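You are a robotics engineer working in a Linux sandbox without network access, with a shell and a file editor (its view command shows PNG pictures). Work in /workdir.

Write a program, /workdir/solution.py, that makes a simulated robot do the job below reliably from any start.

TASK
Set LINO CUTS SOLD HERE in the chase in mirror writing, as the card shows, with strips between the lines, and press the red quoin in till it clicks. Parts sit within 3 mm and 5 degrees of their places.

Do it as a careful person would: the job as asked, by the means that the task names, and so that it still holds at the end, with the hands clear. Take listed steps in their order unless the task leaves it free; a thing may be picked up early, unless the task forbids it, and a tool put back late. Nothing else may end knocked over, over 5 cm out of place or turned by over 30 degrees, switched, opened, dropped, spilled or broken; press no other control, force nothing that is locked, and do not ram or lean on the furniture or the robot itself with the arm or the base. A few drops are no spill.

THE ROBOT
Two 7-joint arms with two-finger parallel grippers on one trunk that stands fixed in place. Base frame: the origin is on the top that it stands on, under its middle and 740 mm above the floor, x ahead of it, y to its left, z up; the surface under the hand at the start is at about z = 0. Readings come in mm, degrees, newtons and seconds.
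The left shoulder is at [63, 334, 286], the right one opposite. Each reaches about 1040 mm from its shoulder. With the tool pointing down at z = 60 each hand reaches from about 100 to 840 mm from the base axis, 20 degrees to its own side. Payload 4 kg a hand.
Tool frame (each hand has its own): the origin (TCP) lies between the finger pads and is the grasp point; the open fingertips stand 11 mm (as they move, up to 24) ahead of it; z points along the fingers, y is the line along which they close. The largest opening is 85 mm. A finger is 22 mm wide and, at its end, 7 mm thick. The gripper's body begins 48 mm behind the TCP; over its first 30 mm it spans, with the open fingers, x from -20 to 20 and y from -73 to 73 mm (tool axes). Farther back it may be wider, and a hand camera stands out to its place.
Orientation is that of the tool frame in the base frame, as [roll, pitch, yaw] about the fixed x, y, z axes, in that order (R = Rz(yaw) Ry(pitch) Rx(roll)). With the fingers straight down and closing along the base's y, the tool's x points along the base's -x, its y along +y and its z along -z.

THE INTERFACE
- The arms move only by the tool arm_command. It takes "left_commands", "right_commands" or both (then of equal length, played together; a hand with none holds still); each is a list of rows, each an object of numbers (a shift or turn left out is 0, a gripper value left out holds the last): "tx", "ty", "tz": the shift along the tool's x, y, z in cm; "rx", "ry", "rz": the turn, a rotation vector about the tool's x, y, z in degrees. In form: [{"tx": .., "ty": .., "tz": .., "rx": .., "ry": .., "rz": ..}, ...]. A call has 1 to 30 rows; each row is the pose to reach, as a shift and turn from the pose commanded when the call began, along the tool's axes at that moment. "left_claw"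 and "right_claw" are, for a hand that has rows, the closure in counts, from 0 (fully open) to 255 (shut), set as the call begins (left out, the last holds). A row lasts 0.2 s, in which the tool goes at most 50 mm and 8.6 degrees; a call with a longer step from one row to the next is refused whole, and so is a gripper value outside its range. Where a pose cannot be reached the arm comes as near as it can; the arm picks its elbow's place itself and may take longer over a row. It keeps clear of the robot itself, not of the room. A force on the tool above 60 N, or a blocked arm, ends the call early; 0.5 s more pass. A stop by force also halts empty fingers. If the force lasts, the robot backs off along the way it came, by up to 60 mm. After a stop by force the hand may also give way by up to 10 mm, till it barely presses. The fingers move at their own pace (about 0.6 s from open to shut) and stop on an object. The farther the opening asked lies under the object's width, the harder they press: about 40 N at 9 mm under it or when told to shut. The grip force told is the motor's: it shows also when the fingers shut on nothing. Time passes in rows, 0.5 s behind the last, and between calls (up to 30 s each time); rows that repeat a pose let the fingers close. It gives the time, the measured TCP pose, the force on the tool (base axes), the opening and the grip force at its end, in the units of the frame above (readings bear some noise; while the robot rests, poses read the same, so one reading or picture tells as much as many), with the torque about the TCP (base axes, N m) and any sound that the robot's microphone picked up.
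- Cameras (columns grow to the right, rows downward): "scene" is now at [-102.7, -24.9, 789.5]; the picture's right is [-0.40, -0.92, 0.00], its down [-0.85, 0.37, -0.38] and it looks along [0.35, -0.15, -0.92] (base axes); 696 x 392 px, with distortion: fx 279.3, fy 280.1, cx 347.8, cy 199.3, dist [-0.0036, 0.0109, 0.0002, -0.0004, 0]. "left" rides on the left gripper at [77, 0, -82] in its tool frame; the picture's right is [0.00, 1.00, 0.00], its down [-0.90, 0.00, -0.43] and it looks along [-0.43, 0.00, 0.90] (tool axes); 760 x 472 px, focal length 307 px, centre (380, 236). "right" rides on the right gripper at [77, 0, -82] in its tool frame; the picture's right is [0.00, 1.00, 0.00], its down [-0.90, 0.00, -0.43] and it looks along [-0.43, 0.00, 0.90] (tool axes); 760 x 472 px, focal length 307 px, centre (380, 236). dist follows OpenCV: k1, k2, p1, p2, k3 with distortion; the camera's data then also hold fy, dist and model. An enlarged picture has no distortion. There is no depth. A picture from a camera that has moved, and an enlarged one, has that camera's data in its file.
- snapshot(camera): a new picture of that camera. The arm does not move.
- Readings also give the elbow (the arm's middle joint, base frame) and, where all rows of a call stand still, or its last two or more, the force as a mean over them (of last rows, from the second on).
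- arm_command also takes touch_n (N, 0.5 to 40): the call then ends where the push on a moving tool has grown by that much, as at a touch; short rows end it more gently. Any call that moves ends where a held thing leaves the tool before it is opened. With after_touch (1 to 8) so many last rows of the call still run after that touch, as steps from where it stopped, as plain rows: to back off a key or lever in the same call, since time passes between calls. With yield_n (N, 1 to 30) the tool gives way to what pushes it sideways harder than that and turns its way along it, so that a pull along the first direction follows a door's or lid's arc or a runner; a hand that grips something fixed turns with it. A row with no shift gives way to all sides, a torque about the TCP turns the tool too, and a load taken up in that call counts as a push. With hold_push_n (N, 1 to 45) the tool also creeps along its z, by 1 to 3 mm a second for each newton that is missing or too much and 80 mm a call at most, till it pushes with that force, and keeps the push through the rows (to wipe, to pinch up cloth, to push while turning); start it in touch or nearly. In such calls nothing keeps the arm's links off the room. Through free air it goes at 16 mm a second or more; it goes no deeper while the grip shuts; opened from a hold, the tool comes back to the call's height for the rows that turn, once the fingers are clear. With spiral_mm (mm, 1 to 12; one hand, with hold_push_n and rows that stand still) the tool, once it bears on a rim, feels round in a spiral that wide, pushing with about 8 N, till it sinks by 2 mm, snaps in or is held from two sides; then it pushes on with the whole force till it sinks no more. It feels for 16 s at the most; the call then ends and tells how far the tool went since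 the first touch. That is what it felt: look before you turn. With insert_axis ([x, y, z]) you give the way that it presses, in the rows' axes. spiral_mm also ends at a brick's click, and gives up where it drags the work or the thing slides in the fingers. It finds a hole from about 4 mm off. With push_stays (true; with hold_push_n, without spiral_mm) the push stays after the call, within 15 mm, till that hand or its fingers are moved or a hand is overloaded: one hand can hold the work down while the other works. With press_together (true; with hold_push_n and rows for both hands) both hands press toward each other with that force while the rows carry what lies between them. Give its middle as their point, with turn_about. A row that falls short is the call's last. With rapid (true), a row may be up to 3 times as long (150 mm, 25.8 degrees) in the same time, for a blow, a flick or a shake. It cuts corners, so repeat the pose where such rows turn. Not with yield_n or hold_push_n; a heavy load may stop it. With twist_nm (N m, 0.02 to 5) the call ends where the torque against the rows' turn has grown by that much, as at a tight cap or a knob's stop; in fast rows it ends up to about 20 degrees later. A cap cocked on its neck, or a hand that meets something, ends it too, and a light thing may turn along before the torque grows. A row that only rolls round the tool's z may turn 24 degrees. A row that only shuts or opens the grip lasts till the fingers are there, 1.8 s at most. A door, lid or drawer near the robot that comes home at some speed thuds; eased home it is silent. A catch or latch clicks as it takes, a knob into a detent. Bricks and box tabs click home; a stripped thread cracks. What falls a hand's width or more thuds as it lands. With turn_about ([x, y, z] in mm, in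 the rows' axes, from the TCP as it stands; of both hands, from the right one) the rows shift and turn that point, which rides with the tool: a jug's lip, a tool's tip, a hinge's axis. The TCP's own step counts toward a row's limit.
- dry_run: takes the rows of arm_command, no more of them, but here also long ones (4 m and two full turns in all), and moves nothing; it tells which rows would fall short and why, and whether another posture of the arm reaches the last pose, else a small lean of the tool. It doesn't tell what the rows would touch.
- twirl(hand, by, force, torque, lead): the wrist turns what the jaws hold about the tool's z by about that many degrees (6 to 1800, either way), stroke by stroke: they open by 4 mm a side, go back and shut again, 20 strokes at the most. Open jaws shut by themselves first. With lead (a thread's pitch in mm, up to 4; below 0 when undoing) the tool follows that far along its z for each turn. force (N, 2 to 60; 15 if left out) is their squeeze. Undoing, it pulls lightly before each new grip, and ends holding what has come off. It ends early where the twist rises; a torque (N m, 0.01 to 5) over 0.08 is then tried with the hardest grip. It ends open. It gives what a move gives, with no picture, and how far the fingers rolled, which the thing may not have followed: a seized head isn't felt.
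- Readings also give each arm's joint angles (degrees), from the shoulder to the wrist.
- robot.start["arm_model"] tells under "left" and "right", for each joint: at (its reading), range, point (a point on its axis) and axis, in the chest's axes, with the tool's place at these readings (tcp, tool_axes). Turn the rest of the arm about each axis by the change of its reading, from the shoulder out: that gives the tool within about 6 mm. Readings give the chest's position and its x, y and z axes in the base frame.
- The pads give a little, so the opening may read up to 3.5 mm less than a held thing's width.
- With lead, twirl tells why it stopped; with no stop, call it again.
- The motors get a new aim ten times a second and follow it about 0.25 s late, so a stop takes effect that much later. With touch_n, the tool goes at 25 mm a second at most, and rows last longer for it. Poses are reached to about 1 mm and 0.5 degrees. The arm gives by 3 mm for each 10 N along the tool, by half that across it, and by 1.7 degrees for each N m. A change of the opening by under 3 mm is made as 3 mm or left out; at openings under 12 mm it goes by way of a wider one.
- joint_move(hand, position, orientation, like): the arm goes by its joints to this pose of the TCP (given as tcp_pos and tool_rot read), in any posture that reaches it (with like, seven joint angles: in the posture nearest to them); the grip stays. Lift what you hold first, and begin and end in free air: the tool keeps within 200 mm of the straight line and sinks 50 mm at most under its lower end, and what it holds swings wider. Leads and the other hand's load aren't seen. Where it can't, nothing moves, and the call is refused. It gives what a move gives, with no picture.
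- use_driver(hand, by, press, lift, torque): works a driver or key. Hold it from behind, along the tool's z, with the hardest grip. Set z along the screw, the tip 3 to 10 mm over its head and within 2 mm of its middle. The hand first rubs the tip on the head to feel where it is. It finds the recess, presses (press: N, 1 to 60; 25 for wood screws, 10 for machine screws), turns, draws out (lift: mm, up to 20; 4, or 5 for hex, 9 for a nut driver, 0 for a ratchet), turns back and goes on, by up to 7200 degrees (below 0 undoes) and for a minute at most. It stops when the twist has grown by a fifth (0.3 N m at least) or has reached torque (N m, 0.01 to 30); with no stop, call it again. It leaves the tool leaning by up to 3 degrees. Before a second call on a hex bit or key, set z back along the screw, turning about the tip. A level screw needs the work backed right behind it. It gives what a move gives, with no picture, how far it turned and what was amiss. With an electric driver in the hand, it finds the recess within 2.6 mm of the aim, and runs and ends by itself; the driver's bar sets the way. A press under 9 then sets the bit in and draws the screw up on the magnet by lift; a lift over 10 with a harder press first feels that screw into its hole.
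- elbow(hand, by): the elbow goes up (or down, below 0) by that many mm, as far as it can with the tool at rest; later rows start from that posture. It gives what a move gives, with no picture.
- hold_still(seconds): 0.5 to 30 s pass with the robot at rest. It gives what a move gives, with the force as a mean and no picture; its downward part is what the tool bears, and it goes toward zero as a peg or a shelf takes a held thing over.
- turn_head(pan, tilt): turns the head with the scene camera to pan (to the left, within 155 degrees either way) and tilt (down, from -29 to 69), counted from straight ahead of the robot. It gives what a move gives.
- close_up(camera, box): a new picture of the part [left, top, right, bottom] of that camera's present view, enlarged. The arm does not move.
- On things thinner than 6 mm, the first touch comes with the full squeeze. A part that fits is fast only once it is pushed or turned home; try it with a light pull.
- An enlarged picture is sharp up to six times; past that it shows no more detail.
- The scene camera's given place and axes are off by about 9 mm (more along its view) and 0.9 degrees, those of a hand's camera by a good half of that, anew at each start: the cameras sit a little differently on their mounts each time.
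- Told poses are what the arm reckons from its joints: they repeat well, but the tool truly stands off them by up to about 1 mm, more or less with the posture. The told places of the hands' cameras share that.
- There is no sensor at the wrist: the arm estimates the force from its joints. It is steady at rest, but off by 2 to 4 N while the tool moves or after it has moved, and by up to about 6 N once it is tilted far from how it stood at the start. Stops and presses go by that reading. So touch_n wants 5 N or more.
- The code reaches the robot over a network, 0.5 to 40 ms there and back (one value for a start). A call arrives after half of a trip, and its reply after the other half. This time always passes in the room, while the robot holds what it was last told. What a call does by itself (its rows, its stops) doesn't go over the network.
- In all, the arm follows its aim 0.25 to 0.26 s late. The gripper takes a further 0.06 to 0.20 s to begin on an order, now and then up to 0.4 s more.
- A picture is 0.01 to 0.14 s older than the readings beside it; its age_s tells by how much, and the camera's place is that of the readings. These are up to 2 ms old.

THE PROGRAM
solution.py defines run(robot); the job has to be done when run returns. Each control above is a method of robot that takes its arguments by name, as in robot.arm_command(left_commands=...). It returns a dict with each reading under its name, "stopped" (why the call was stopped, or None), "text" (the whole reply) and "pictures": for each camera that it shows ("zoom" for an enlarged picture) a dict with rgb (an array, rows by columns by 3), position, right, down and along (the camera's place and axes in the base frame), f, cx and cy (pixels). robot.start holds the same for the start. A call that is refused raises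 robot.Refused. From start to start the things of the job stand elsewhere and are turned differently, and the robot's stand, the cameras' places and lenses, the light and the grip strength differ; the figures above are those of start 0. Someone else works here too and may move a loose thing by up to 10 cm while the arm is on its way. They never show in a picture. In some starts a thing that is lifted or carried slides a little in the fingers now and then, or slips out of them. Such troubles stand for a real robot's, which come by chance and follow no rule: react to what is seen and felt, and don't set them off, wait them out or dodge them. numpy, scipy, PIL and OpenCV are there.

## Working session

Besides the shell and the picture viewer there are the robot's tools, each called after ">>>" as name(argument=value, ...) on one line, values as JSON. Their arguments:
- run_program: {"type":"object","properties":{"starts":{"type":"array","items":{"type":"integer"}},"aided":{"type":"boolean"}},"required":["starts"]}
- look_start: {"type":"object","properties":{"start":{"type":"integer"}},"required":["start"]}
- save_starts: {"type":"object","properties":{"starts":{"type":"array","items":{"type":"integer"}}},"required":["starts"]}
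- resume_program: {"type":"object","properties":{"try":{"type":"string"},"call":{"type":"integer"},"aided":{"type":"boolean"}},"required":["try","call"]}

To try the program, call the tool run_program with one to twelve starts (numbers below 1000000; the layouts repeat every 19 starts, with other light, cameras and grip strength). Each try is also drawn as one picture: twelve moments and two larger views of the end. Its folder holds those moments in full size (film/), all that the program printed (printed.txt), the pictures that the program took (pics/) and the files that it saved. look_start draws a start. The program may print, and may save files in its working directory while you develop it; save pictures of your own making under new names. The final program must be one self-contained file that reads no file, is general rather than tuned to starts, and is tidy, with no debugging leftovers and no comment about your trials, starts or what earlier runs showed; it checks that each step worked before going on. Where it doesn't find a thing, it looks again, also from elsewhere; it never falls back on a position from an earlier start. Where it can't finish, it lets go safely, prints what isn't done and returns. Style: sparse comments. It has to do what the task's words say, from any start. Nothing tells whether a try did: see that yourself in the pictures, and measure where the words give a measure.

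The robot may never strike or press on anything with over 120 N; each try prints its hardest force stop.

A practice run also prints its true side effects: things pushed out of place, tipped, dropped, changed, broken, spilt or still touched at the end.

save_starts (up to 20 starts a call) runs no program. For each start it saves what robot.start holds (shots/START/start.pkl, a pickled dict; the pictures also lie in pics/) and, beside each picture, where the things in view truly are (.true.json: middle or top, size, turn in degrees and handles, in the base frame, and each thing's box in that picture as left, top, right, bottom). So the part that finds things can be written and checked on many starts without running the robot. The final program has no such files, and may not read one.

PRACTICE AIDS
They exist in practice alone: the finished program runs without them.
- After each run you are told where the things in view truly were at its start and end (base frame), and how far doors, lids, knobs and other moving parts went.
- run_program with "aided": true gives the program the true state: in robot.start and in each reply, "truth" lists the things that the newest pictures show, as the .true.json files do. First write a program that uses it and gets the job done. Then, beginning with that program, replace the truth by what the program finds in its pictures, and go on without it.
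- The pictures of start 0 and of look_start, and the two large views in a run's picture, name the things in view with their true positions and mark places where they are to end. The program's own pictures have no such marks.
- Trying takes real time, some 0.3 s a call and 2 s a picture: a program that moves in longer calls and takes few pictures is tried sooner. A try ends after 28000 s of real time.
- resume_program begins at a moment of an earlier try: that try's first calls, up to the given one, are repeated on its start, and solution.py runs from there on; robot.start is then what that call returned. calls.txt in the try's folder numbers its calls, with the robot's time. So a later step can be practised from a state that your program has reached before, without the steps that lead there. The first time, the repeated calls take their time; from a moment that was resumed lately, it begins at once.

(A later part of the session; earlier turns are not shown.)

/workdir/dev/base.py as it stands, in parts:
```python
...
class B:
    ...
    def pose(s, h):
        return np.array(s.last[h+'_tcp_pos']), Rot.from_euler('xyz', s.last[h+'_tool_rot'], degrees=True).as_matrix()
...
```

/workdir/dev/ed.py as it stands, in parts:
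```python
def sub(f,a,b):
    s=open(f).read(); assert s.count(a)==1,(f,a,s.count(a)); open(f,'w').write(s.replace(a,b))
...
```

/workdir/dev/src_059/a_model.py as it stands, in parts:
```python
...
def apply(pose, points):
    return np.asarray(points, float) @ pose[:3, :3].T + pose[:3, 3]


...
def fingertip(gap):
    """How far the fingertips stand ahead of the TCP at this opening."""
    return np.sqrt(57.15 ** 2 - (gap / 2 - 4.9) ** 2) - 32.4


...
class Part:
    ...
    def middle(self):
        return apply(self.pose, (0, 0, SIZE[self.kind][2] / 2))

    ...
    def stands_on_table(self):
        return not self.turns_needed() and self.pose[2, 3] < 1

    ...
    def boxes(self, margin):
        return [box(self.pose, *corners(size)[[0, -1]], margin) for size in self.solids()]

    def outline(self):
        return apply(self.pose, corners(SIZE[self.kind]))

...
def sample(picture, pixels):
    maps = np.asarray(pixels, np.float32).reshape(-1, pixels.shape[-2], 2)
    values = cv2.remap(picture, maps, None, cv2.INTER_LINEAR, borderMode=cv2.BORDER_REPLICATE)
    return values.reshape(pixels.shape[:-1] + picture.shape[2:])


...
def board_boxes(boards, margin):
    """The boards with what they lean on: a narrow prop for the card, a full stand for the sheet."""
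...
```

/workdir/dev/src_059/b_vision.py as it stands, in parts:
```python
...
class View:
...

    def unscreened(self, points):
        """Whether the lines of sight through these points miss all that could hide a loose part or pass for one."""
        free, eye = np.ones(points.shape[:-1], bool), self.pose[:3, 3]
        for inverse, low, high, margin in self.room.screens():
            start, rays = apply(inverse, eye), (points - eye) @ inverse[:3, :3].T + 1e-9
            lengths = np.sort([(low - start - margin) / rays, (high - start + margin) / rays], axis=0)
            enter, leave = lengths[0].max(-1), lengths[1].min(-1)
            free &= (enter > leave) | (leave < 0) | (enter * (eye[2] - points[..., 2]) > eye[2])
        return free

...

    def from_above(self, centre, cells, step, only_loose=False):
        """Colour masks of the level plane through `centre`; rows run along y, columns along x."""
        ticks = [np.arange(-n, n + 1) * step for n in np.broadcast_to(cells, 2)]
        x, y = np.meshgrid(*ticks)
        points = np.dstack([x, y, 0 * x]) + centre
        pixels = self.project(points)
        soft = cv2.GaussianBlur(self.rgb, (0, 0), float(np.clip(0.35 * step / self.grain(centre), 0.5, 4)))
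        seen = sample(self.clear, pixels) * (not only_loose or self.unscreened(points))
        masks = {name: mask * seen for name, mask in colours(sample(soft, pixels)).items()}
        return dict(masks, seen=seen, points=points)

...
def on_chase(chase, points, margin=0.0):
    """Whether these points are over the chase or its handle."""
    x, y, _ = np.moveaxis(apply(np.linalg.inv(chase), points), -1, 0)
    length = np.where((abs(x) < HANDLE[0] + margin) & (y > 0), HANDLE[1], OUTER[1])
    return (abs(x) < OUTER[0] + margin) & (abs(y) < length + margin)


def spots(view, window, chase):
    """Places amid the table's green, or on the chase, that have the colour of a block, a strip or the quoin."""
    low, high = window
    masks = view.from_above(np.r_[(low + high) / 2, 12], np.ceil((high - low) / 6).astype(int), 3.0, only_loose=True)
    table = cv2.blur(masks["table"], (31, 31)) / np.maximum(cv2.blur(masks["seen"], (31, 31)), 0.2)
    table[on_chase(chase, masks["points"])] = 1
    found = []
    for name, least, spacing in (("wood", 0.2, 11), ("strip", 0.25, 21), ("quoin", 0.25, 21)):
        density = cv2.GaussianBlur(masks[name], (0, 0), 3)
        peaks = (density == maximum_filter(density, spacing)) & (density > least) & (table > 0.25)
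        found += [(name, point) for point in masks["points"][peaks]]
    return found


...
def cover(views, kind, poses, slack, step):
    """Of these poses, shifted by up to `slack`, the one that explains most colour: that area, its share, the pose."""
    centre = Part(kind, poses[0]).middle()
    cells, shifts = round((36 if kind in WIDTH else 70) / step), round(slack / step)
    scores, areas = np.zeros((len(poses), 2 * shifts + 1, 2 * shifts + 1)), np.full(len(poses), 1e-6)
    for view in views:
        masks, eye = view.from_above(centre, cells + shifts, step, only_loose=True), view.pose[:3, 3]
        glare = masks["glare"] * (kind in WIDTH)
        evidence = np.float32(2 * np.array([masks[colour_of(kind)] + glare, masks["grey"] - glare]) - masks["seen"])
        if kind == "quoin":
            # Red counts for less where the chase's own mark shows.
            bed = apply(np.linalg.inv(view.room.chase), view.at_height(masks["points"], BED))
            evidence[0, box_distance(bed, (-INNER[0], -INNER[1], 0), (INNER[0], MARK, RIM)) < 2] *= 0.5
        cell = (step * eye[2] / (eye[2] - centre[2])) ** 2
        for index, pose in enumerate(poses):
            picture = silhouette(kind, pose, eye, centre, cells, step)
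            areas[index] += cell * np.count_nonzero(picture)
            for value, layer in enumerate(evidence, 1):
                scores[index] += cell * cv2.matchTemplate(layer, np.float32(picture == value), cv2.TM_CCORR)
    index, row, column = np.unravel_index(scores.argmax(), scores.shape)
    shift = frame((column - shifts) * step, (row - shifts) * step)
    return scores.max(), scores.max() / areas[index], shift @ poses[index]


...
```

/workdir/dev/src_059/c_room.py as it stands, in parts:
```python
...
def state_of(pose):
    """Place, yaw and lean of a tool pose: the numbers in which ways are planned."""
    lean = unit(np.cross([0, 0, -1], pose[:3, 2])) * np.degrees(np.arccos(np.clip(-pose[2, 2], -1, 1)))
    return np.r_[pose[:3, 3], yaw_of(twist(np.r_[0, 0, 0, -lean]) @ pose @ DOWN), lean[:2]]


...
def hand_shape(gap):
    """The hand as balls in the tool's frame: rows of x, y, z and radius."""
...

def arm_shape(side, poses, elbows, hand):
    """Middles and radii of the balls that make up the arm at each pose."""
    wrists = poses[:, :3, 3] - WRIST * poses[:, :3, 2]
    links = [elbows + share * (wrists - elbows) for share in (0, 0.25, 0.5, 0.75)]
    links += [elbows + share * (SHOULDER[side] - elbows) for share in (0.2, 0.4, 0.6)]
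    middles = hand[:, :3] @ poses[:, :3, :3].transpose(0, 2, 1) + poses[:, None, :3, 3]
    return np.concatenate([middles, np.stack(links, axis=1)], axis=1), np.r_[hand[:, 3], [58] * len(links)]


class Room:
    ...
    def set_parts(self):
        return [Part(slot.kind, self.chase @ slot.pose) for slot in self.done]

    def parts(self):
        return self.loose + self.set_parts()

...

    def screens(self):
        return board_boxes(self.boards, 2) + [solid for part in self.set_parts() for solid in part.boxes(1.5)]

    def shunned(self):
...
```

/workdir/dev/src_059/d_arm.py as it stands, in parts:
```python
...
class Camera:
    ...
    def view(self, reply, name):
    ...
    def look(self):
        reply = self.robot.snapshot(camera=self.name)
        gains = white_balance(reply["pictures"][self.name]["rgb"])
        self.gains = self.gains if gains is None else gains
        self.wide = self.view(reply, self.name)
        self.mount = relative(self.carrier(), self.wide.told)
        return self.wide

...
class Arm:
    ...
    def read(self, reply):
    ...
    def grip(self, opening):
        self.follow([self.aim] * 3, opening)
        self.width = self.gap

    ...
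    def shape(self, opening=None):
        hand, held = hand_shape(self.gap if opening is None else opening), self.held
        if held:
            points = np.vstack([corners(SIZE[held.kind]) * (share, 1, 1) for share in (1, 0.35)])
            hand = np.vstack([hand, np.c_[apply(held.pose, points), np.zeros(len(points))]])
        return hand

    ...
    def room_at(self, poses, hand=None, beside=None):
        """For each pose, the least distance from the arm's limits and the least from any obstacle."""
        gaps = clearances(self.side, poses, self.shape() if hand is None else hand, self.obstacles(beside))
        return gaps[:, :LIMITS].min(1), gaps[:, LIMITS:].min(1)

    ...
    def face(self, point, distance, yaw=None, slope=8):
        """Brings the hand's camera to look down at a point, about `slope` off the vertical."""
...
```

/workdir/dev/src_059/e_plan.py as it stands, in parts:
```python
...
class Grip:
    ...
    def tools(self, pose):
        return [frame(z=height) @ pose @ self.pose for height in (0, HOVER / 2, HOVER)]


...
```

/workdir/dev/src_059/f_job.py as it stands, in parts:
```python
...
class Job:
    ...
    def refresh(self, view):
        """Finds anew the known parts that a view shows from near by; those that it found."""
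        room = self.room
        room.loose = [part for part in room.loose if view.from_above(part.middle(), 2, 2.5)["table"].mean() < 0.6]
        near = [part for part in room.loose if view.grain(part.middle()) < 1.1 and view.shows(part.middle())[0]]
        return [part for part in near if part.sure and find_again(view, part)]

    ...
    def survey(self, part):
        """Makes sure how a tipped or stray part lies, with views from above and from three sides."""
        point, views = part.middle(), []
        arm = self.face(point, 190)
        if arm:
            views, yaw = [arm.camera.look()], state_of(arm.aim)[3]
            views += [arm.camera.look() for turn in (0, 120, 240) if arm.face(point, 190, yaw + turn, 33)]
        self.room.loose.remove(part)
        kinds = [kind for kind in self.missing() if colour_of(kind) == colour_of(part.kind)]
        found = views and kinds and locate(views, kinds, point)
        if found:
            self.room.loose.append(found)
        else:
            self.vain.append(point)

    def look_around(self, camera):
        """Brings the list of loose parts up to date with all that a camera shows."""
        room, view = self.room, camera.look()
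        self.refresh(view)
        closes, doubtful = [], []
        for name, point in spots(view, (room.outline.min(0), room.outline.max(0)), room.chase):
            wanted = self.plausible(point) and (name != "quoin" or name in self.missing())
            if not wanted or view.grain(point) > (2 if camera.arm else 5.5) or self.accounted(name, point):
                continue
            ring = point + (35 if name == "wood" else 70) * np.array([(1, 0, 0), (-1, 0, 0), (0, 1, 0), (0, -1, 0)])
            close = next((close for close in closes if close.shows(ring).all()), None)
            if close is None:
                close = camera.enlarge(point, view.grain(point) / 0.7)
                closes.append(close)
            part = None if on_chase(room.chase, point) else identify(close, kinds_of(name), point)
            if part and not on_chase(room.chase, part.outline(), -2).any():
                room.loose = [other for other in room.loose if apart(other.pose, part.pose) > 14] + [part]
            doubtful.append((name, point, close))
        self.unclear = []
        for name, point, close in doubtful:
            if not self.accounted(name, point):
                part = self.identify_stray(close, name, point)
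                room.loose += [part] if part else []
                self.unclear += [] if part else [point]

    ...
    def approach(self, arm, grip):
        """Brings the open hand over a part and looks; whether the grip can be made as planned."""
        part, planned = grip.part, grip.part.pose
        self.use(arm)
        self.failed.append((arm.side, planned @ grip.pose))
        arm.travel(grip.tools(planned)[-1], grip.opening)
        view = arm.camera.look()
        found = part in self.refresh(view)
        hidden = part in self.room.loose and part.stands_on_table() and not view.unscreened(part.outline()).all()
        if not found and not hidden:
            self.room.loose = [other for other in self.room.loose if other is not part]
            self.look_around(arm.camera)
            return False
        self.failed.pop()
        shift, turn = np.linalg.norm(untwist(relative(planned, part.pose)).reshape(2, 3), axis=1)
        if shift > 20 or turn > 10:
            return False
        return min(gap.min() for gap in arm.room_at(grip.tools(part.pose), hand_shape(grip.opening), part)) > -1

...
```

```bash
cd /workdir && cat dev/src/d_arm.py dev/src/e_plan.py
```

```text
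# ---------------------------------------------------------------- arms

class Camera:
    def __init__(self, robot, name, room, arm=None):
        self.robot, self.name, self.room, self.arm = robot, name, room, arm
        self.fix, self.gains, self.wide, self.mount = np.zeros(6), np.ones(3, np.float32), None, None

    def view(self, reply, name):
        self.room.listen(reply)
        picture = reply["pictures"][name]
        if not self.arm:
            return View(picture, self.fix, self.gains, self.room)
        view = View(dict(picture, position=apply(self.arm.tool, CAMERA)), self.fix, self.gains, self.room)
        view.hide_fingers(self.arm.tool, self.arm.gap)
        return view

    def carrier(self):
        return self.arm.tool if self.arm else frame()

    def look(self):
        reply = self.robot.snapshot(camera=self.name)
        gains = white_balance(reply["pictures"][self.name]["rgb"])
        self.gains = self.gains if gains is None else gains
        self.wide = self.view(reply, self.name)
        self.mount = relative(self.carrier(), self.wide.told)
        return self.wide

    def enlarge(self, point, zoom):
        """A close-up of what lies around a point."""
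        size = np.array(self.wide.rgb.shape[1::-1])
        half = size / np.clip(zoom, 1, 6) / 2
        middle = np.clip(self.wide.project(point, self.carrier() @ self.mount @ twist(self.fix)), half, size - half)
        bounds = [int(round(value)) for value in np.r_[middle - half, middle + half]]
        return self.view(self.robot.close_up(camera=self.name, box=bounds), "zoom")


class Arm:
    def __init__(self, robot, side, room):
        self.robot, self.side, self.room = robot, side, room
        self.camera = Camera(robot, side, room, self)
        self.other = self.held = self.seen = None
        self.random = np.random.default_rng(0)
        self.parked, self.calibrated, self.width, self.asked, self.trail = False, False, 0.0, 0.0, []
        self.read(robot.start)
        self.aim, self.at_rest = self.tool, self.bulk()

    def read(self, reply):
        def reading(name):
            return np.array(reply[f"{self.side}_{name}"], float)

        self.room.listen(reply)
        self.tool = frame(*reading("tcp_pos"), *reading("tool_rot")[::-1])
        self.gap, self.force, self.elbow = float(reading("finger_gap")), reading("contact_force"), reading("elbow")
        self.joints = reading("joint angles")
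        self.flipped = self.joints[5] < 0
        self.last_joint = wrap(self.joints[6] + 180 * self.flipped) * (1 if self.side == "left" else -1)

    def rows(self, poses):
        steps = np.array([untwist(relative(self.aim, pose)) for pose in poses]) / [10, 10, 10, 1, 1, 1]
        return [dict(zip(("tx", "ty", "tz", "rx", "ry", "rz"), step)) for step in steps.tolist()]

    def check_hold(self):
        """Fingers that have closed further are empty, or have caught the part again so that it hangs lower."""
        empty = self.gap < self.asked + 3
        if self.held and (empty or self.gap < self.width - 4):
            kind, self.aim, self.width = self.held.kind, self.tool, self.gap
            self.held = None if empty else Part(kind, frame(z=12) @ self.held.pose)
            raise Trouble(f"the {kind} slipped {'out of' if empty else 'in'} the fingers")

    def follow(self, poses, opening=None, **options):
        """Moves through the poses, a row each; why it was stopped, if it was."""
        if opening is not None:
            counts = np.interp(opening, (0, 11.2, 22, 32, 52, 85.2), (255, 220, 190, 160, 100, 0))
            options[f"{self.side}_claw"], self.asked = int(round(counts)), opening
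        self.parked = False
        for batch in np.array_split(np.array(poses), (len(poses) + 20) // 21):
            reply = self.robot.arm_command(**{f"{self.side}_commands": self.rows(batch)}, **options)
            self.read(reply)
            self.check_hold()
            lag = untwist(relative(batch[-1], self.tool))
            pushing, short = "hold_push_n" in options, np.linalg.norm(lag[:3]) > 6 or np.linalg.norm(lag[3:]) > 3
            if reply["stopped"] or pushing or short:
                self.aim = self.tool
                return reply["stopped"] or not pushing and "fell short"
            # The commanded pose is never told, so it is tracked and drawn toward the readings in free air.
            self.aim = batch[-1] @ twist(lag * (0 if "touch_n" in options else 0.25))
        return None

    def glide(self, poses, opening=None):
        """Like follow, through free air; close to a fixture the hand goes slowly and stops at a touch."""
        tight = self.squeeze([self.aim, *poses], self.shape(opening)).max() > 4
        return self.follow(poses, opening, touch_n=12) if tight else self.follow(poses, opening)

    def line(self, goals, step, start=None):
        """Poses along straight lines through the goals."""
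        poses, state = [], state_of(self.aim if start is None else start)
        for goal in goals:
            end = state_of(goal)
            end[3] = state[3] + wrap(end[3] - state[3])
            poses, state = poses + list(between(state, end, step, min(7.5, step))), end
        return poses

    def grip(self, opening):
        self.follow([self.aim] * 3, opening)
        self.width = self.gap

    def tips_at(self, point):
        """The pose, turned as now, that has the lowest corner of the shut fingertips at the point's height."""
        shift = point - apply(self.aim, (0, 0, fingertip(0))) + (0, 0, 11 * abs(self.aim[2, 0]))
        return frame(*shift) @ self.aim

    def let_go(self, wider):
        self.held = None
        self.grip(self.gap + wider)

    def lowest(self):
        """The height of the lowest corner of the fingers and what they hold."""
        shape = self.shape()
        return apply(self.aim, shape[shape[:, 3] == 0, :3])[:, 2].min()

    def rise(self, height=55.0):
        if self.lowest() < height - 1:
            self.glide(self.line([frame(z=height - self.lowest()) @ self.aim], 12))

    def lay_down(self):
        """Lowers what the hand holds straight down until it touches, and lets go."""
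        if self.held:
            self.follow(self.line([frame(z=-self.lowest()) @ self.aim], 4), touch_n=6)
            self.let_go(12)

    def see_held(self):
        """Measures how the part sits in the fingers: once it is gripped, and then how far it has slid down."""
        held, edges = self.held, part_edges(self.held.kind)
        view = self.camera.enlarge(apply(self.tool @ held.pose, (0, 0, 8)), 3.5 if held.kind in WIDTH else 1.6)
        if self.seen is None:
            pose, share = fit_part(view, held.kind, self.tool @ held.pose, (3, 2, 1, 0.6), GRIPPED)
        else:
            fits = [view.fit(edges, frame(z=-slide) @ view.pose @ self.seen, (0.7, 0.6), (0.05, 0.2, 1, 0, 0.3, 0.3))
                    for slide in range(8)]
            pose, share = fits[np.argmax([share - 0.01 * slide for slide, (_, share) in enumerate(fits)])]
        if share < 0.45:
            raise Trouble(f"the {held.kind} does not sit well in the fingers")
        self.seen, held.pose = relative(view.pose, pose), relative(self.tool, pose)

    def shape(self, opening=None):
        hand, held = hand_shape(self.gap if opening is None else opening), self.held
        if held:
            points = np.vstack([corners(SIZE[held.kind]) * (share, 1, 1) for share in (1, 0.35)])
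            hand = np.vstack([hand, np.c_[apply(held.pose, points), np.zeros(len(points))]])
        return hand

    def bulk(self):
        """The arm as it stands, as obstacles for the other one."""
        middles, radii = arm_shape(self.side, self.tool[None], self.elbow[None], self.shape())
        return [box(frame(*middle), 0, 0, radius + 25) for middle, radius in zip(middles[0], radii) if radius > 0]

    def obstacles(self, beside=None):
        return self.room.boxes(beside) + self.other.at_rest

    def room_at(self, poses, hand=None, beside=None):
        """For each pose, the least distance from the arm's limits and the least from any obstacle."""
        gaps = clearances(self.side, poses, self.shape() if hand is None else hand, self.obstacles(beside))
        return gaps[:, :LIMITS].min(1), gaps[:, LIMITS:].min(1)

    def squeeze(self, poses, hand):
        """For each pose, how much of the usual room to the fixtures it gives up, where that is allowed at all."""
        if self.room.doubt >= DOUBT:
            return np.zeros(len(poses))
        return np.maximum(-clearances(self.side, poses, hand, self.room.fixtures(DOUBT))[:, LIMITS:-1].min(1), 0)

    def detours(self, start, end):
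        """Stops to try on a way: round the shoulder, round the chase, back the way the hand came, and at random."""
        hub = SHOULDER[self.side][:2] @ (1, 1j)
        ends = np.array([start[:2], end[:2]]) @ (1, 1j) - hub
        middle = hub + abs(ends).mean() * np.exp(1j * np.angle(ends).mean())
        yield np.r_[middle.real, middle.imag, (start + end)[2:] / 2]
        if self.held:
            around = product((-105, 0, 105), (self.room.filled_to() - 50, -150, 180), [0])
            places = apply(self.room.chase, list(around))[:, :2]
            legs = np.linalg.norm(places[:, None] - [start[:2], end[:2]], axis=2)
            for index in np.argsort(legs.sum(1)):
                yield np.r_[places[index], (start + legs[index, 0] / legs[index].sum() * (end - start))[2:]]
        yield from (start + shift for shift in self.trail)
        for spread in np.linspace(0.2, 2, 500):
            offset = spread * self.random.normal(size=6) * [90, 90, 60 * spread, 35, 10, 10]
            offset[2] = abs(offset[2])
            yield start + self.random.uniform(-0.2, 1.2, 3).clip(0, 1)[[0, 0, 0, 1, 2, 2]] * (end - start) + offset

    def route(self, goal, opening, shunned=()):
        """The states at the corners of a free way to the goal that carries nothing over what is shunned; or None."""
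        ends, start, end = np.array([self.aim, goal]), state_of(self.aim), state_of(goal)
        _, bearings, lasts, _ = posture(self.side, ends)
        wound = self.last_joint + wrap(lasts[0] - self.last_joint)
        turn = bearings[1] - bearings[0] - lasts[1] + wound
        end[3] = start[3] + turn + wrap(end[3] - start[3] - turn)
        hand, obstacles = self.shape(max(self.gap, opening or 0)), self.obstacles()

        def gaps(poses):
            aside = [box_distance(apply(inverse, poses[:, :3, 3]), low, high) - margin
                     for inverse, low, high, margin in shunned]
            return np.column_stack([clearances(self.side, poses, hand, obstacles), *aside])

        allowed, tight = np.minimum(gaps(ends).min(0), 0) - 1, self.squeeze(ends, hand)
        if abs(wound) > 180:
            # The last joint has to unwind through the range that it otherwise keeps out of.
            allowed[LAST_LIMIT] = -np.inf

        def roomy(poses):
            """Room that is given up at an end has to come back on the way from it."""
            away = np.linalg.norm(poses[:, None, :3, 3] - ends[:, :3, 3], axis=2)
            return (self.squeeze(poses, hand) <= np.maximum(tight - away / 10, 0).max(1) + 2).all()

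        def free(a, b):
            return (gaps(between(a, b, 22)) >= allowed).all() and roomy(between(a, b, 6 if tight.any() else 22))

        def extend(ways, stop):
            nearest = sorted(ways[1:], key=lambda way: np.linalg.norm(way[-1] - stop))[:2]
            return next((way + [stop] for way in ways[:1] + nearest if free(way[-1], stop)), None)

        def tightened(way):
            """Draws the stops of a high way down and in, so that what is carried cannot fall far."""
            for _, index, axes in product(range(4), range(1, len(way) - 1), (1, np.eye(6)[2])):
                before, stop, after = way[index - 1:index + 2]
                if stop[2] > max(start[2], end[2]) + 15:
                    nearer = (stop + share * axes * ((before + after) / 2 - stop) for share in (0.7, 0.4, 0.15))
                    way[index] = next((new for new in nearer if free(before, new) and free(new, after)), stop)
            return way

        if free(start, end):
            return [start, end]
        trees = [[start]], [[end]]
        for stop in self.detours(start, end):
            if free(stop, stop):
                ways = [extend(tree, stop) for tree in trees]
                if all(ways):
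                    way = ways[0] + ways[1][-2::-1]
                    return tightened(way) if self.held else way
                for tree, way in zip(trees, ways):
                    tree += [way] if way else []
        return None

    def travel(self, goal, opening=None):
        stops = self.held and self.route(goal, opening, self.room.shunned()) or self.route(goal, opening)
        if stops is None:
            raise Blocked(f"the {self.side} hand finds no free way")
        self.trail = [stop - stops[-1] for stop in stops[-2::-1]]
        poses = np.vstack([between(a, b, 35) for a, b in zip(stops, stops[1:])] + [[goal]])
        # The elbow wanders as the hand moves, so it is put back up: more often near the wall or with a leaning hand.
        rows = int(np.interp(self.room.off_wall(SHOULDER[self.side]), (150, 350, 550), (3, 6, 20)))
        rows = min(rows, 5) if poses[:, 2, 2].max() > -0.9 or self.squeeze(poses, self.shape(opening)).any() else rows
        for batch in np.array_split(poses, (len(poses) + rows - 1) // rows):
            self.raise_elbow(30 + 2 * rows)
            stopped = self.glide(batch, opening)
            if stopped:
                raise Blocked(f"the {self.side} hand was stopped on its way: {stopped}")
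        self.raise_elbow(30 + 2 * rows)

    def raise_elbow(self, leeway):
        if np.linalg.norm(posture(self.side, self.tool[None])[0][0] - self.elbow) > leeway:
            self.read(self.robot.elbow(hand=self.side, by=300))
        swing, lift, spin, bend, roll, pitch, last = self.joints
        # An upright upper arm may have spun about itself, or the wrist flipped over; either would run into a stop.
        spun = abs(spin) > 80 and abs(lift) < 30
        if spun and self.tool[2, 3] > 130 or self.flipped and self.tool[2, 3] > 300:
            angles = Rotation.from_matrix(self.aim[:3, :3]).as_euler("xyz", degrees=True)
            roll, last = wrap(np.add((roll, last), 180 * self.flipped))
            like = [swing - spin, lift * np.cos(np.radians(spin)), 0, bend, roll, abs(pitch), last]
            with suppress(self.robot.Refused):
                self.read(self.robot.joint_move(hand=self.side, position=self.aim[:3, 3].tolist(),
                                                orientation=angles.tolist(), like=[float(angle) for angle in like]))

    def get_clear(self):
        """Shifts the hand, without turning it, the shortest way to where the whole arm has room."""
        shifts = np.array(sorted(product(range(-180, 181, 30), repeat=3), key=np.linalg.norm))
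        ways = state_of(self.aim) + np.c_[shifts, 0 * shifts][:, None] * np.linspace(0, 1, 5)[:, None]
        gaps = clearances(self.side, poses_of(ways.reshape(-1, 6)), self.shape(), self.obstacles())
        lack = np.minimum(gaps.reshape(len(shifts), 5, -1), 0)
        steady = (np.diff(lack, axis=1) > -0.5).all((1, 2))
        best = np.where(steady, lack[:, -1].sum(1), -np.inf).argmax()
        stopped = best and self.follow(between(ways[best, 0], ways[best, -1], 20))
        if stopped:
            raise Blocked(f"the {self.side} arm is hemmed in")

    def travel_to_best(self, goals, costs, opening=None):
        """Goes to the cheapest of the goals that it can get to; whether there was one."""
        reach, room = self.room_at(goals, self.shape(opening))
        costs = np.asarray(costs) + 30 * ramp(-reach, -40, 0) + 30 * ramp(-room, -20, 0)
        for index in [index for index in np.argsort(costs) if min(reach[index], room[index]) > 0][:5]:
            try:
                self.travel(goals[index], opening)
                return True
            except Blocked:
                self.rise()
        return False

    def face(self, point, distance, yaw=None, slope=8):
        """Brings the hand's camera to look down at a point, about `slope` off the vertical."""
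        goals, costs = [], []
        yaw = state_of(self.aim)[3] if yaw is None else yaw
        for turn, pitch, more in product(range(-180, 180, 15), (15, 0, -15, -30, 30), (0, 60, 140)):
            pose = frame(yaw=yaw + turn, pitch=pitch) @ DOWN
            pose[:3, 3] = point - apply(pose, CAMERA + GAZE * (distance + more))
            if pose[2, 3] > 80:
                goals.append(pose)
                costs.append(0.6 * abs(turn) + abs(18 - pitch - slope) + more / 3)
        return self.travel_to_best(goals, costs, 85)

    def park(self):
        """Raises the hand and swings it out of the way of the other arm and of the scene camera."""
        if self.parked:
            return
        self.rise()
        outward = 1 if self.side == "left" else -1
        goals, costs = [], []
        perches = ((400, 380, 0), (290, 400, 0), (290, 470, 0), (750, 470, -40), (880, 470, -60))
        for bearing, turn, (radius, height, pitch) in product(range(75, -40, -5), (0, -90, 90, 180), perches):
            swing = frame(*SHOULDER[self.side][:2], height, outward * bearing)
            goals.append(swing @ frame(x=radius, pitch=pitch) @ frame(yaw=180 + turn) @ DOWN)
            spin = abs(wrap(state_of(goals[-1])[3] - state_of(self.aim)[3]))
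            costs.append(-3 * bearing + (height + abs(radius - 400) / 2 + spin) / 10)
        if not self.travel_to_best(goals, costs):
            raise Blocked(f"the {self.side} arm cannot get out of the way")
        self.parked, self.at_rest = True, self.bulk()


# ---------------------------------------------------------------- what goes where, and how it is held

HOVER, PRESS, MOST_LEAN, NO_WAY = 42.0, 0.7, 62.0, 1000


class Slot:
    """A part's place in the chase, with all before it pushed up to the head and the right side."""

    def __init__(self, kind, x, y, ends_line=False):
        self.kind, self.x, self.y, self.ends_line = kind, x, y, ends_line
        self.pose, self.setback = frame(x, y, BED), 19.0 if kind == "strip" else 0.0

    def way_in(self):
        """Poses of the part in the chase: it comes down with room to spare and slides up to its neighbours."""
        x, y = self.x, self.y - self.setback
        if self.kind in WIDTH and not self.ends_line:
            return [frame(x - 3, y - 3, 30), frame(x - 3, y - 3, BED + 1), frame(x + PRESS, y + PRESS, BED + 1),
                    frame(x, y, BED)]
        if self.kind in WIDTH:
            level = RIM + 2.5
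            return [frame(x - 3, y - 2.5, 30), frame(x - 3, y - 2.5, level), frame(x + PRESS, y - 2.5, level),
                    frame(x + PRESS / 2, y - 2.5, BED + 1), frame(x + PRESS / 2, y + PRESS, BED + 1), frame(x, y, BED)]
        if self.kind == "quoin":
            level = RIM + 2.5
            return [frame(x, y - 3, 32), frame(x, y - 3, level), frame(x, y + 1 + PRESS, level), frame(x, y, level),
                    frame(x, y, BED + 4)]
        return [frame(x - 2.5, y, 32), frame(x - 2.5, y, RIM + 4), frame(x - 2.5, y, RIM, pitch=4.5),
                frame(x + PRESS / 2, y, RIM, pitch=4.5), frame(x + PRESS / 2, y, RIM - 5), frame(x, y, BED)]


def layout():
    slots, y = [], INNER[1]
    for line in LINES:
        if slots:
            slots.append(Slot("strip", INNER[0] - 50, y - 8))
            y -= 16
        x = INNER[0]
        for index, letter in enumerate(line, 1):
            slots.append(Slot(letter, x - WIDTH[letter] / 2, y - 15, index == len(line)))
            x -= WIDTH[letter]
        y -= 30
    return slots + [Slot("quoin", 0, (y - INNER[1]) / 2)]


class Grip:
    """A way to hold a part: the tool's pose in the part's frame, the width held and the opening before."""

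    def __init__(self, part, tips, width, spare, cost):
        self.part, self.width, self.opening, self.cost = part, width, width + 2 * spare, cost
        self.pose = tips @ DOWN @ frame(z=-fingertip(width))

    def tools(self, pose):
        return [frame(z=height) @ pose @ self.pose for height in (0, HOVER / 2, HOVER)]


def setting_grips(part, lean):
    """Grips that keep the fingers above the rim and off the letter beside."""
    kind, grips = part.kind, []
    flips = (0, 180) if kind in SYMMETRIC else (0,)
    for flip, yaw, pitch, spare in product(flips, (0, 180), {lean, -lean}, (12, 8, 5)):
        slope = np.sin(np.radians(pitch))
        if kind in WIDTH:
            x, z, width = min(0, WIDTH[kind] / 2 - 13.5 - 8 * max(slope, 0)), RIM - BED + 1 + 11 * abs(slope), 30
        else:
            x, z, width = (0, 4 + 5 * abs(slope), 16) if kind == "strip" else (0, KNOB[2] - 7, KNOB[1])
        tips = frame(yaw=flip) @ frame(x, 0, z, pitch=pitch) @ frame(yaw=yaw)
        grips.append((flip, Grip(part, tips, width, spare, 12 - spare)))
    return grips


def fetching_grips(part):
    """Any grip that will do to shift an upright part, leaning if need be."""
    kind, grips = part.kind, []
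    length, depth, height = KNOB if kind == "quoin" else SIZE[kind]
    sides = [(0, depth), (180, depth)] + [(90, length), (270, length)] * (kind in WIDTH)
    skews = (0, -14, 14) if kind in WIDTH else (0,)
    shifts = (0, -25, 25) if kind == "strip" else (0,) if part.stands_on_table() else (0, -7, 7)
    pitches, rolls = range(-60, 61, 10), (0, -10, 10)
    for (yaw, width), skew, x, pitch, roll, spare in product(sides, skews, shifts, pitches, rolls, (12, 7)):
        low = 11 * abs(np.sin(np.radians(pitch))) + (width / 2 + spare + 7) * abs(np.sin(np.radians(roll)))
        z = max(height - (11 if part.stands_on_table() else 6), low + 2)
        cost = abs(pitch) + 3 * abs(roll) + 2 * abs(skew) + abs(x) / 2 + 2 * (12 - spare)
        if z < height - 4:
            grips.append(Grip(part, frame(x, 0, z, yaw + skew, pitch, roll), width, spare, cost))
    return grips


def turning_grips(part, keen):
    """Grips on a tipped part, from above or leaning far enough to turn it over; if keen, awkward ones too."""
    kind, grips = part.kind, []
    length, _, height = part.solids()[-1]
    middle = frame(z=height / 2)
    body = frame(z=9) if kind == "quoin" else middle
    axes = [(body, SIZE[kind][1]), (middle @ frame(yaw=90), length), (middle @ frame(roll=90), height)]
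    if keen and kind not in WIDTH:
        axes += [(frame(x, 0, SIZE[kind][2] / 2, roll=90), SIZE[kind][2]) for x in (-38, 38)]
    backs, rolls = dict(quoin=(0,), strip=(3,)).get(kind, (0, 4)), (0, -12, 12) if keen else (0,)
    for (axis, width), pitch, roll, flip, back in product(axes, range(-180, 180, 15), rolls, (0, 180), backs):
        tips = axis @ frame(pitch=pitch, roll=roll) @ frame(z=back, yaw=flip)
        if kind == "quoin" and width == length:
            if abs(pitch) > 90:
                continue
            tips = frame(z=11 * abs(tips[2, 0])) @ tips
        placed = part.pose @ tips
        if width < 60 and abs(placed[2, 1]) < 0.5 and slant(placed) < MOST_LEAN:
            cost = slant(placed) / 2 + 40 * placed[2, 0] + 3 * back + 3 * abs(roll)
            grips += [Grip(part, tips, width, spare, cost + 2 * (12 - spare)) for spare in (12, 7)]
    return grips


def dragging_tools(part):
    """Poses of the tool, upright ones first, that have the lowest edge of the shut fingertips on top of a part."""
    top = frame(*part.middle()[:2], max(apply(part.pose, corners(size))[:, 2].max() for size in part.solids()))
    edges = ((0, 11), (90, 7), (180, 11), (270, 7))
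    return np.array([top @ frame(yaw=bearing, pitch=lean) @ frame(-half * (lean > 0), 0, fingertip(0), yaw) @ DOWN
                     for lean, bearing, (yaw, half) in product((0, 15, 30, 45), range(0, 360, 15), edges)])


def rim_tools(filled_to):
    """Poses of the tool in the chase's frame, astride the handle or a stretch of the rim that is still free."""
    x, y = np.add(OUTER, INNER) / 2
    places = [(0, HANDLE[1] - 3, 0), (0, -y, 0)]
    places += [(side * x, along, 90) for side in (-1, 1) for along in (-70, 0, 70) if along < filled_to - 20]
    return np.array([frame(x, y, BED + 2 + fingertip(0), yaw + flip) @ DOWN
                     for (x, y, yaw), flip in product(places, (0, 180))])


def landings(grip):
    """The stances in which this grip can lay its part down, no more tipped than it is now."""
    part, options = grip.part, stances(grip.part.kind)
    for kind, turns, lift, roll in (("strip", 1, 7, 40), ("quoin", 2, -2, 130)):
        # Too long to be held by its ends, it is tilted until it rolls over when let go.
        if part.kind == kind and part.turns_needed() == turns:
            options.append(frame(z=lift) @ stance(kind, roll=roll))
    return [Part(part.kind, option) for option in options
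            if slant(option @ grip.pose @ DOWN) < MOST_LEAN and slant(option) < slant(part.pose) + 45]


def settled(kind, pose):
    """The part once it has been let go at this pose and has rolled onto its nearest side."""
    if slant(pose) < 45:
        return Part(kind, frame(*pose[:2, 3], 0, yaw_of(pose)))
    return Part(kind, pose @ frame(roll=90 * round(slant(pose) / 90) - slant(pose)), sure=False)


def strain(arm, grips, poses, beside, opening=None):
    """How hard it is to be at these parts' poses with these grips; infinite where the arm cannot."""
    result = np.zeros(len(grips))
    openings = np.array([grip.opening if opening is None else grip.width + opening for grip in grips])
    for value in np.unique(openings):
        chosen = np.flatnonzero(openings == value)
        tools = np.array([grips[index].tools(poses[index]) for index in chosen])
        gaps = arm.room_at(tools.reshape(-1, 4, 4), hand_shape(value), beside)
        reach, room = np.reshape(gaps, (2, len(chosen), -1)).min(2)
        costs = 25 * ramp(-reach, -60, 0) + 10 * ramp(-room, -3, 0)
        result[chosen] = np.where(np.minimum(reach, room) > 0, costs, np.inf)
    return result
```

```bash
cd /workdir && cat dev/ed.py && cat > dev/e60.py <<'E'
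exec(open('dev/ed.py').read())
sub(V,'''    def unscreened(self, points):
        """Whether the lines of sight through these points miss all that could hide a loose part or pass for one."""
        free, eye = np.ones(points.shape[:-1], bool), self.pose[:3, 3]
        for inverse, low, high, margin in self.room.screens():''','''    def unscreened(self, points, screens):
        """Whether the lines of sight through these points miss all these boxes."""
        free, eye = np.ones(points.shape[:-1], bool), self.pose[:3, 3]
        for inverse, low, high, margin in screens:''')
sub(V,'def from_above(self, centre, cells, step, only_loose=False):','def from_above(self, centre, cells, step, screens=()):')
sub(V,'seen = sample(self.clear, pixels) * (not only_loose or self.unscreened(points))','seen = sample(self.clear, pixels) * self.unscreened(points, screens)')
sub(V,'''def spots(view, window, chase):
    """Places amid the table's green, or on the chase, that have the colour of a block, a strip or the quoin."""
    low, high = window
    masks = view.from_above(np.r_[(low + high) / 2, 12], np.ceil((high - low) / 6).astype(int), 3.0, only_loose=True)
''','''def spots(view):
    """Places amid the table's green, or on the chase, that have the colour of a part and show no known one."""
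    room = view.room
    low, high = room.outline.min(0), room.outline.max(0)
    cells = np.ceil((high - low) / 6).astype(int)
    masks = view.from_above(np.r_[(low + high) / 2, 12], cells, 3.0, room.screens(room.loose))
''')
sub(V,'table[on_chase(chase, masks["points"])] = 1','table[on_chase(room.chase, masks["points"])] = 1')
sub(V,'''    centre = Part(kind, poses[0]).middle()
    cells, shifts''','''    centre, room = Part(kind, poses[0]).middle(), views[0].room
    screens = room.screens([part for part in room.loose if part.kind != "quoin" and part.stands_on_table()])
    cells, shifts''')
sub(V,'view.from_above(centre, cells + shifts, step, only_loose=True), view.pose[:3, 3]','view.from_above(centre, cells + shifts, step, screens), view.pose[:3, 3]')
sub(V,'bed = apply(np.linalg.inv(view.room.chase), view.at_height','bed = apply(np.linalg.inv(room.chase), view.at_height')
sub(R,'''    def screens(self):
        return board_boxes(self.boards, 2) + [solid for part in self.set_parts() for solid in part.boxes(1.5)]
''','''    def screens(self, loose=()):
        """What could hide a part that is sought, or pass for it: the boards, the set type and these loose parts."""
        return board_boxes(self.boards, 2) + [solid for part in (*self.set_parts(), *loose) for solid in part.boxes(1.5)]
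''')
sub(R,'''def arm_shape(''','''def pad_shape(gap):
    """Like hand_shape, the faces of the pads: no other part may lie between them when they close on one."""
    return np.array(list(product((-7.5, 7.5), (-gap / 2, gap / 2), fingertip(gap) - np.array([3, 14]), [0])))


def arm_shape(''')
sub(P,'''    openings = np.array([grip.opening if opening is None else grip.width + opening for grip in grips])
    for value in np.unique(openings):
        chosen = np.flatnonzero(openings == value)
''','''    spans = np.array([(grip.width, grip.opening if opening is None else grip.width + opening) for grip in grips])
    for shut, wide in np.unique(spans, axis=0):
        chosen = np.flatnonzero((spans == (shut, wide)).all(1))
''')
sub(P,'arm.room_at(tools.reshape(-1, 4, 4), hand_shape(value), beside)','arm.room_at(tools.reshape(-1, 4, 4), np.vstack([hand_shape(wide), pad_shape(shut)]), beside)')
sub(J,'for name, point in spots(view, (room.outline.min(0), room.outline.max(0)), room.chase):','for name, point in spots(view):')
sub(J,'''        hidden = part in self.room.loose and part.stands_on_table() and not view.unscreened(part.outline()).all()
''','''        screened = not view.unscreened(part.outline(), self.room.screens()).all()
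        hidden = screened and part in self.room.loose and part.stands_on_table()
''')
sub(J,'''        point, views = part.middle(), []
        arm = self.face(point, 190)
        if arm:
            views, yaw = [arm.camera.look()], state_of(arm.aim)[3]
            views += [arm.camera.look() for turn in (0, 120, 240) if arm.face(point, 190, yaw + turn, 33)]
        self.room.loose.remove(part)
''','''        point, views = part.middle(), []
        arm = self.face(point, 190)
        if arm:
            views, yaw = [arm.camera.look()], state_of(arm.aim)[3]
            views += [arm.camera.look() for turn in (0, 120, 240) if arm.face(point, 190, yaw + turn, 33)]
        self.room.loose.remove(part)
        if views:
            self.refresh(views[0])
''')
E
python3 dev/e60.py && awk 'length>120' dev/src/*.py; grep -n "only_loose\|spots(\|unscreened" dev/src/*.py dev/debug*.py dev/*.py | grep -v "^dev/t[0-9]\|^dev/e[0-9]" | cut -c1-170
```

```text
def sub(f,a,b):
    s=open(f).read(); assert s.count(a)==1,(f,a,s.count(a)); open(f,'w').write(s.replace(a,b))
def between(f,a,b,new):
    s=open(f).read(); i=s.index(a); j=s.index(b,i) if b else len(s); open(f,'w').write(s[:i]+new+s[j:])
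M='dev/src/a_model.py'; V='dev/src/b_vision.py'; R='dev/src/c_room.py'; A='dev/src/d_arm.py'; P='dev/src/e_plan.py'; J='dev/src/f_job.py'; D='dev/debug.py'
        return board_boxes(self.boards, 2) + [solid for part in (*self.set_parts(), *loose) for solid in part.boxes(1.5)]
dev/src/b_vision.py:69:    def unscreened(self, points, screens):
dev/src/b_vision.py:100:        seen = sample(self.clear, pixels) * self.unscreened(points, screens)
dev/src/b_vision.py:220:def spots(view):
dev/src/f_job.py:161:        for name, point in spots(view):
dev/src/f_job.py:414:        screened = not view.unscreened(part.outline(), self.room.screens()).all()
dev/mock.py:34:        for n,q in spots(v,(np.array([-200,-850]),np.array([1100,850])),frame(5000)):
dev/mock.py:49:    def unscreened(s,p): return np.ones(1,bool)
dev/v1_debug.py:374:def spots(view, window):
dev/v1_debug.py:1013:        waiting = spots(view, (room.outline.min(0), room.outline.max(0)))[::-1]
```

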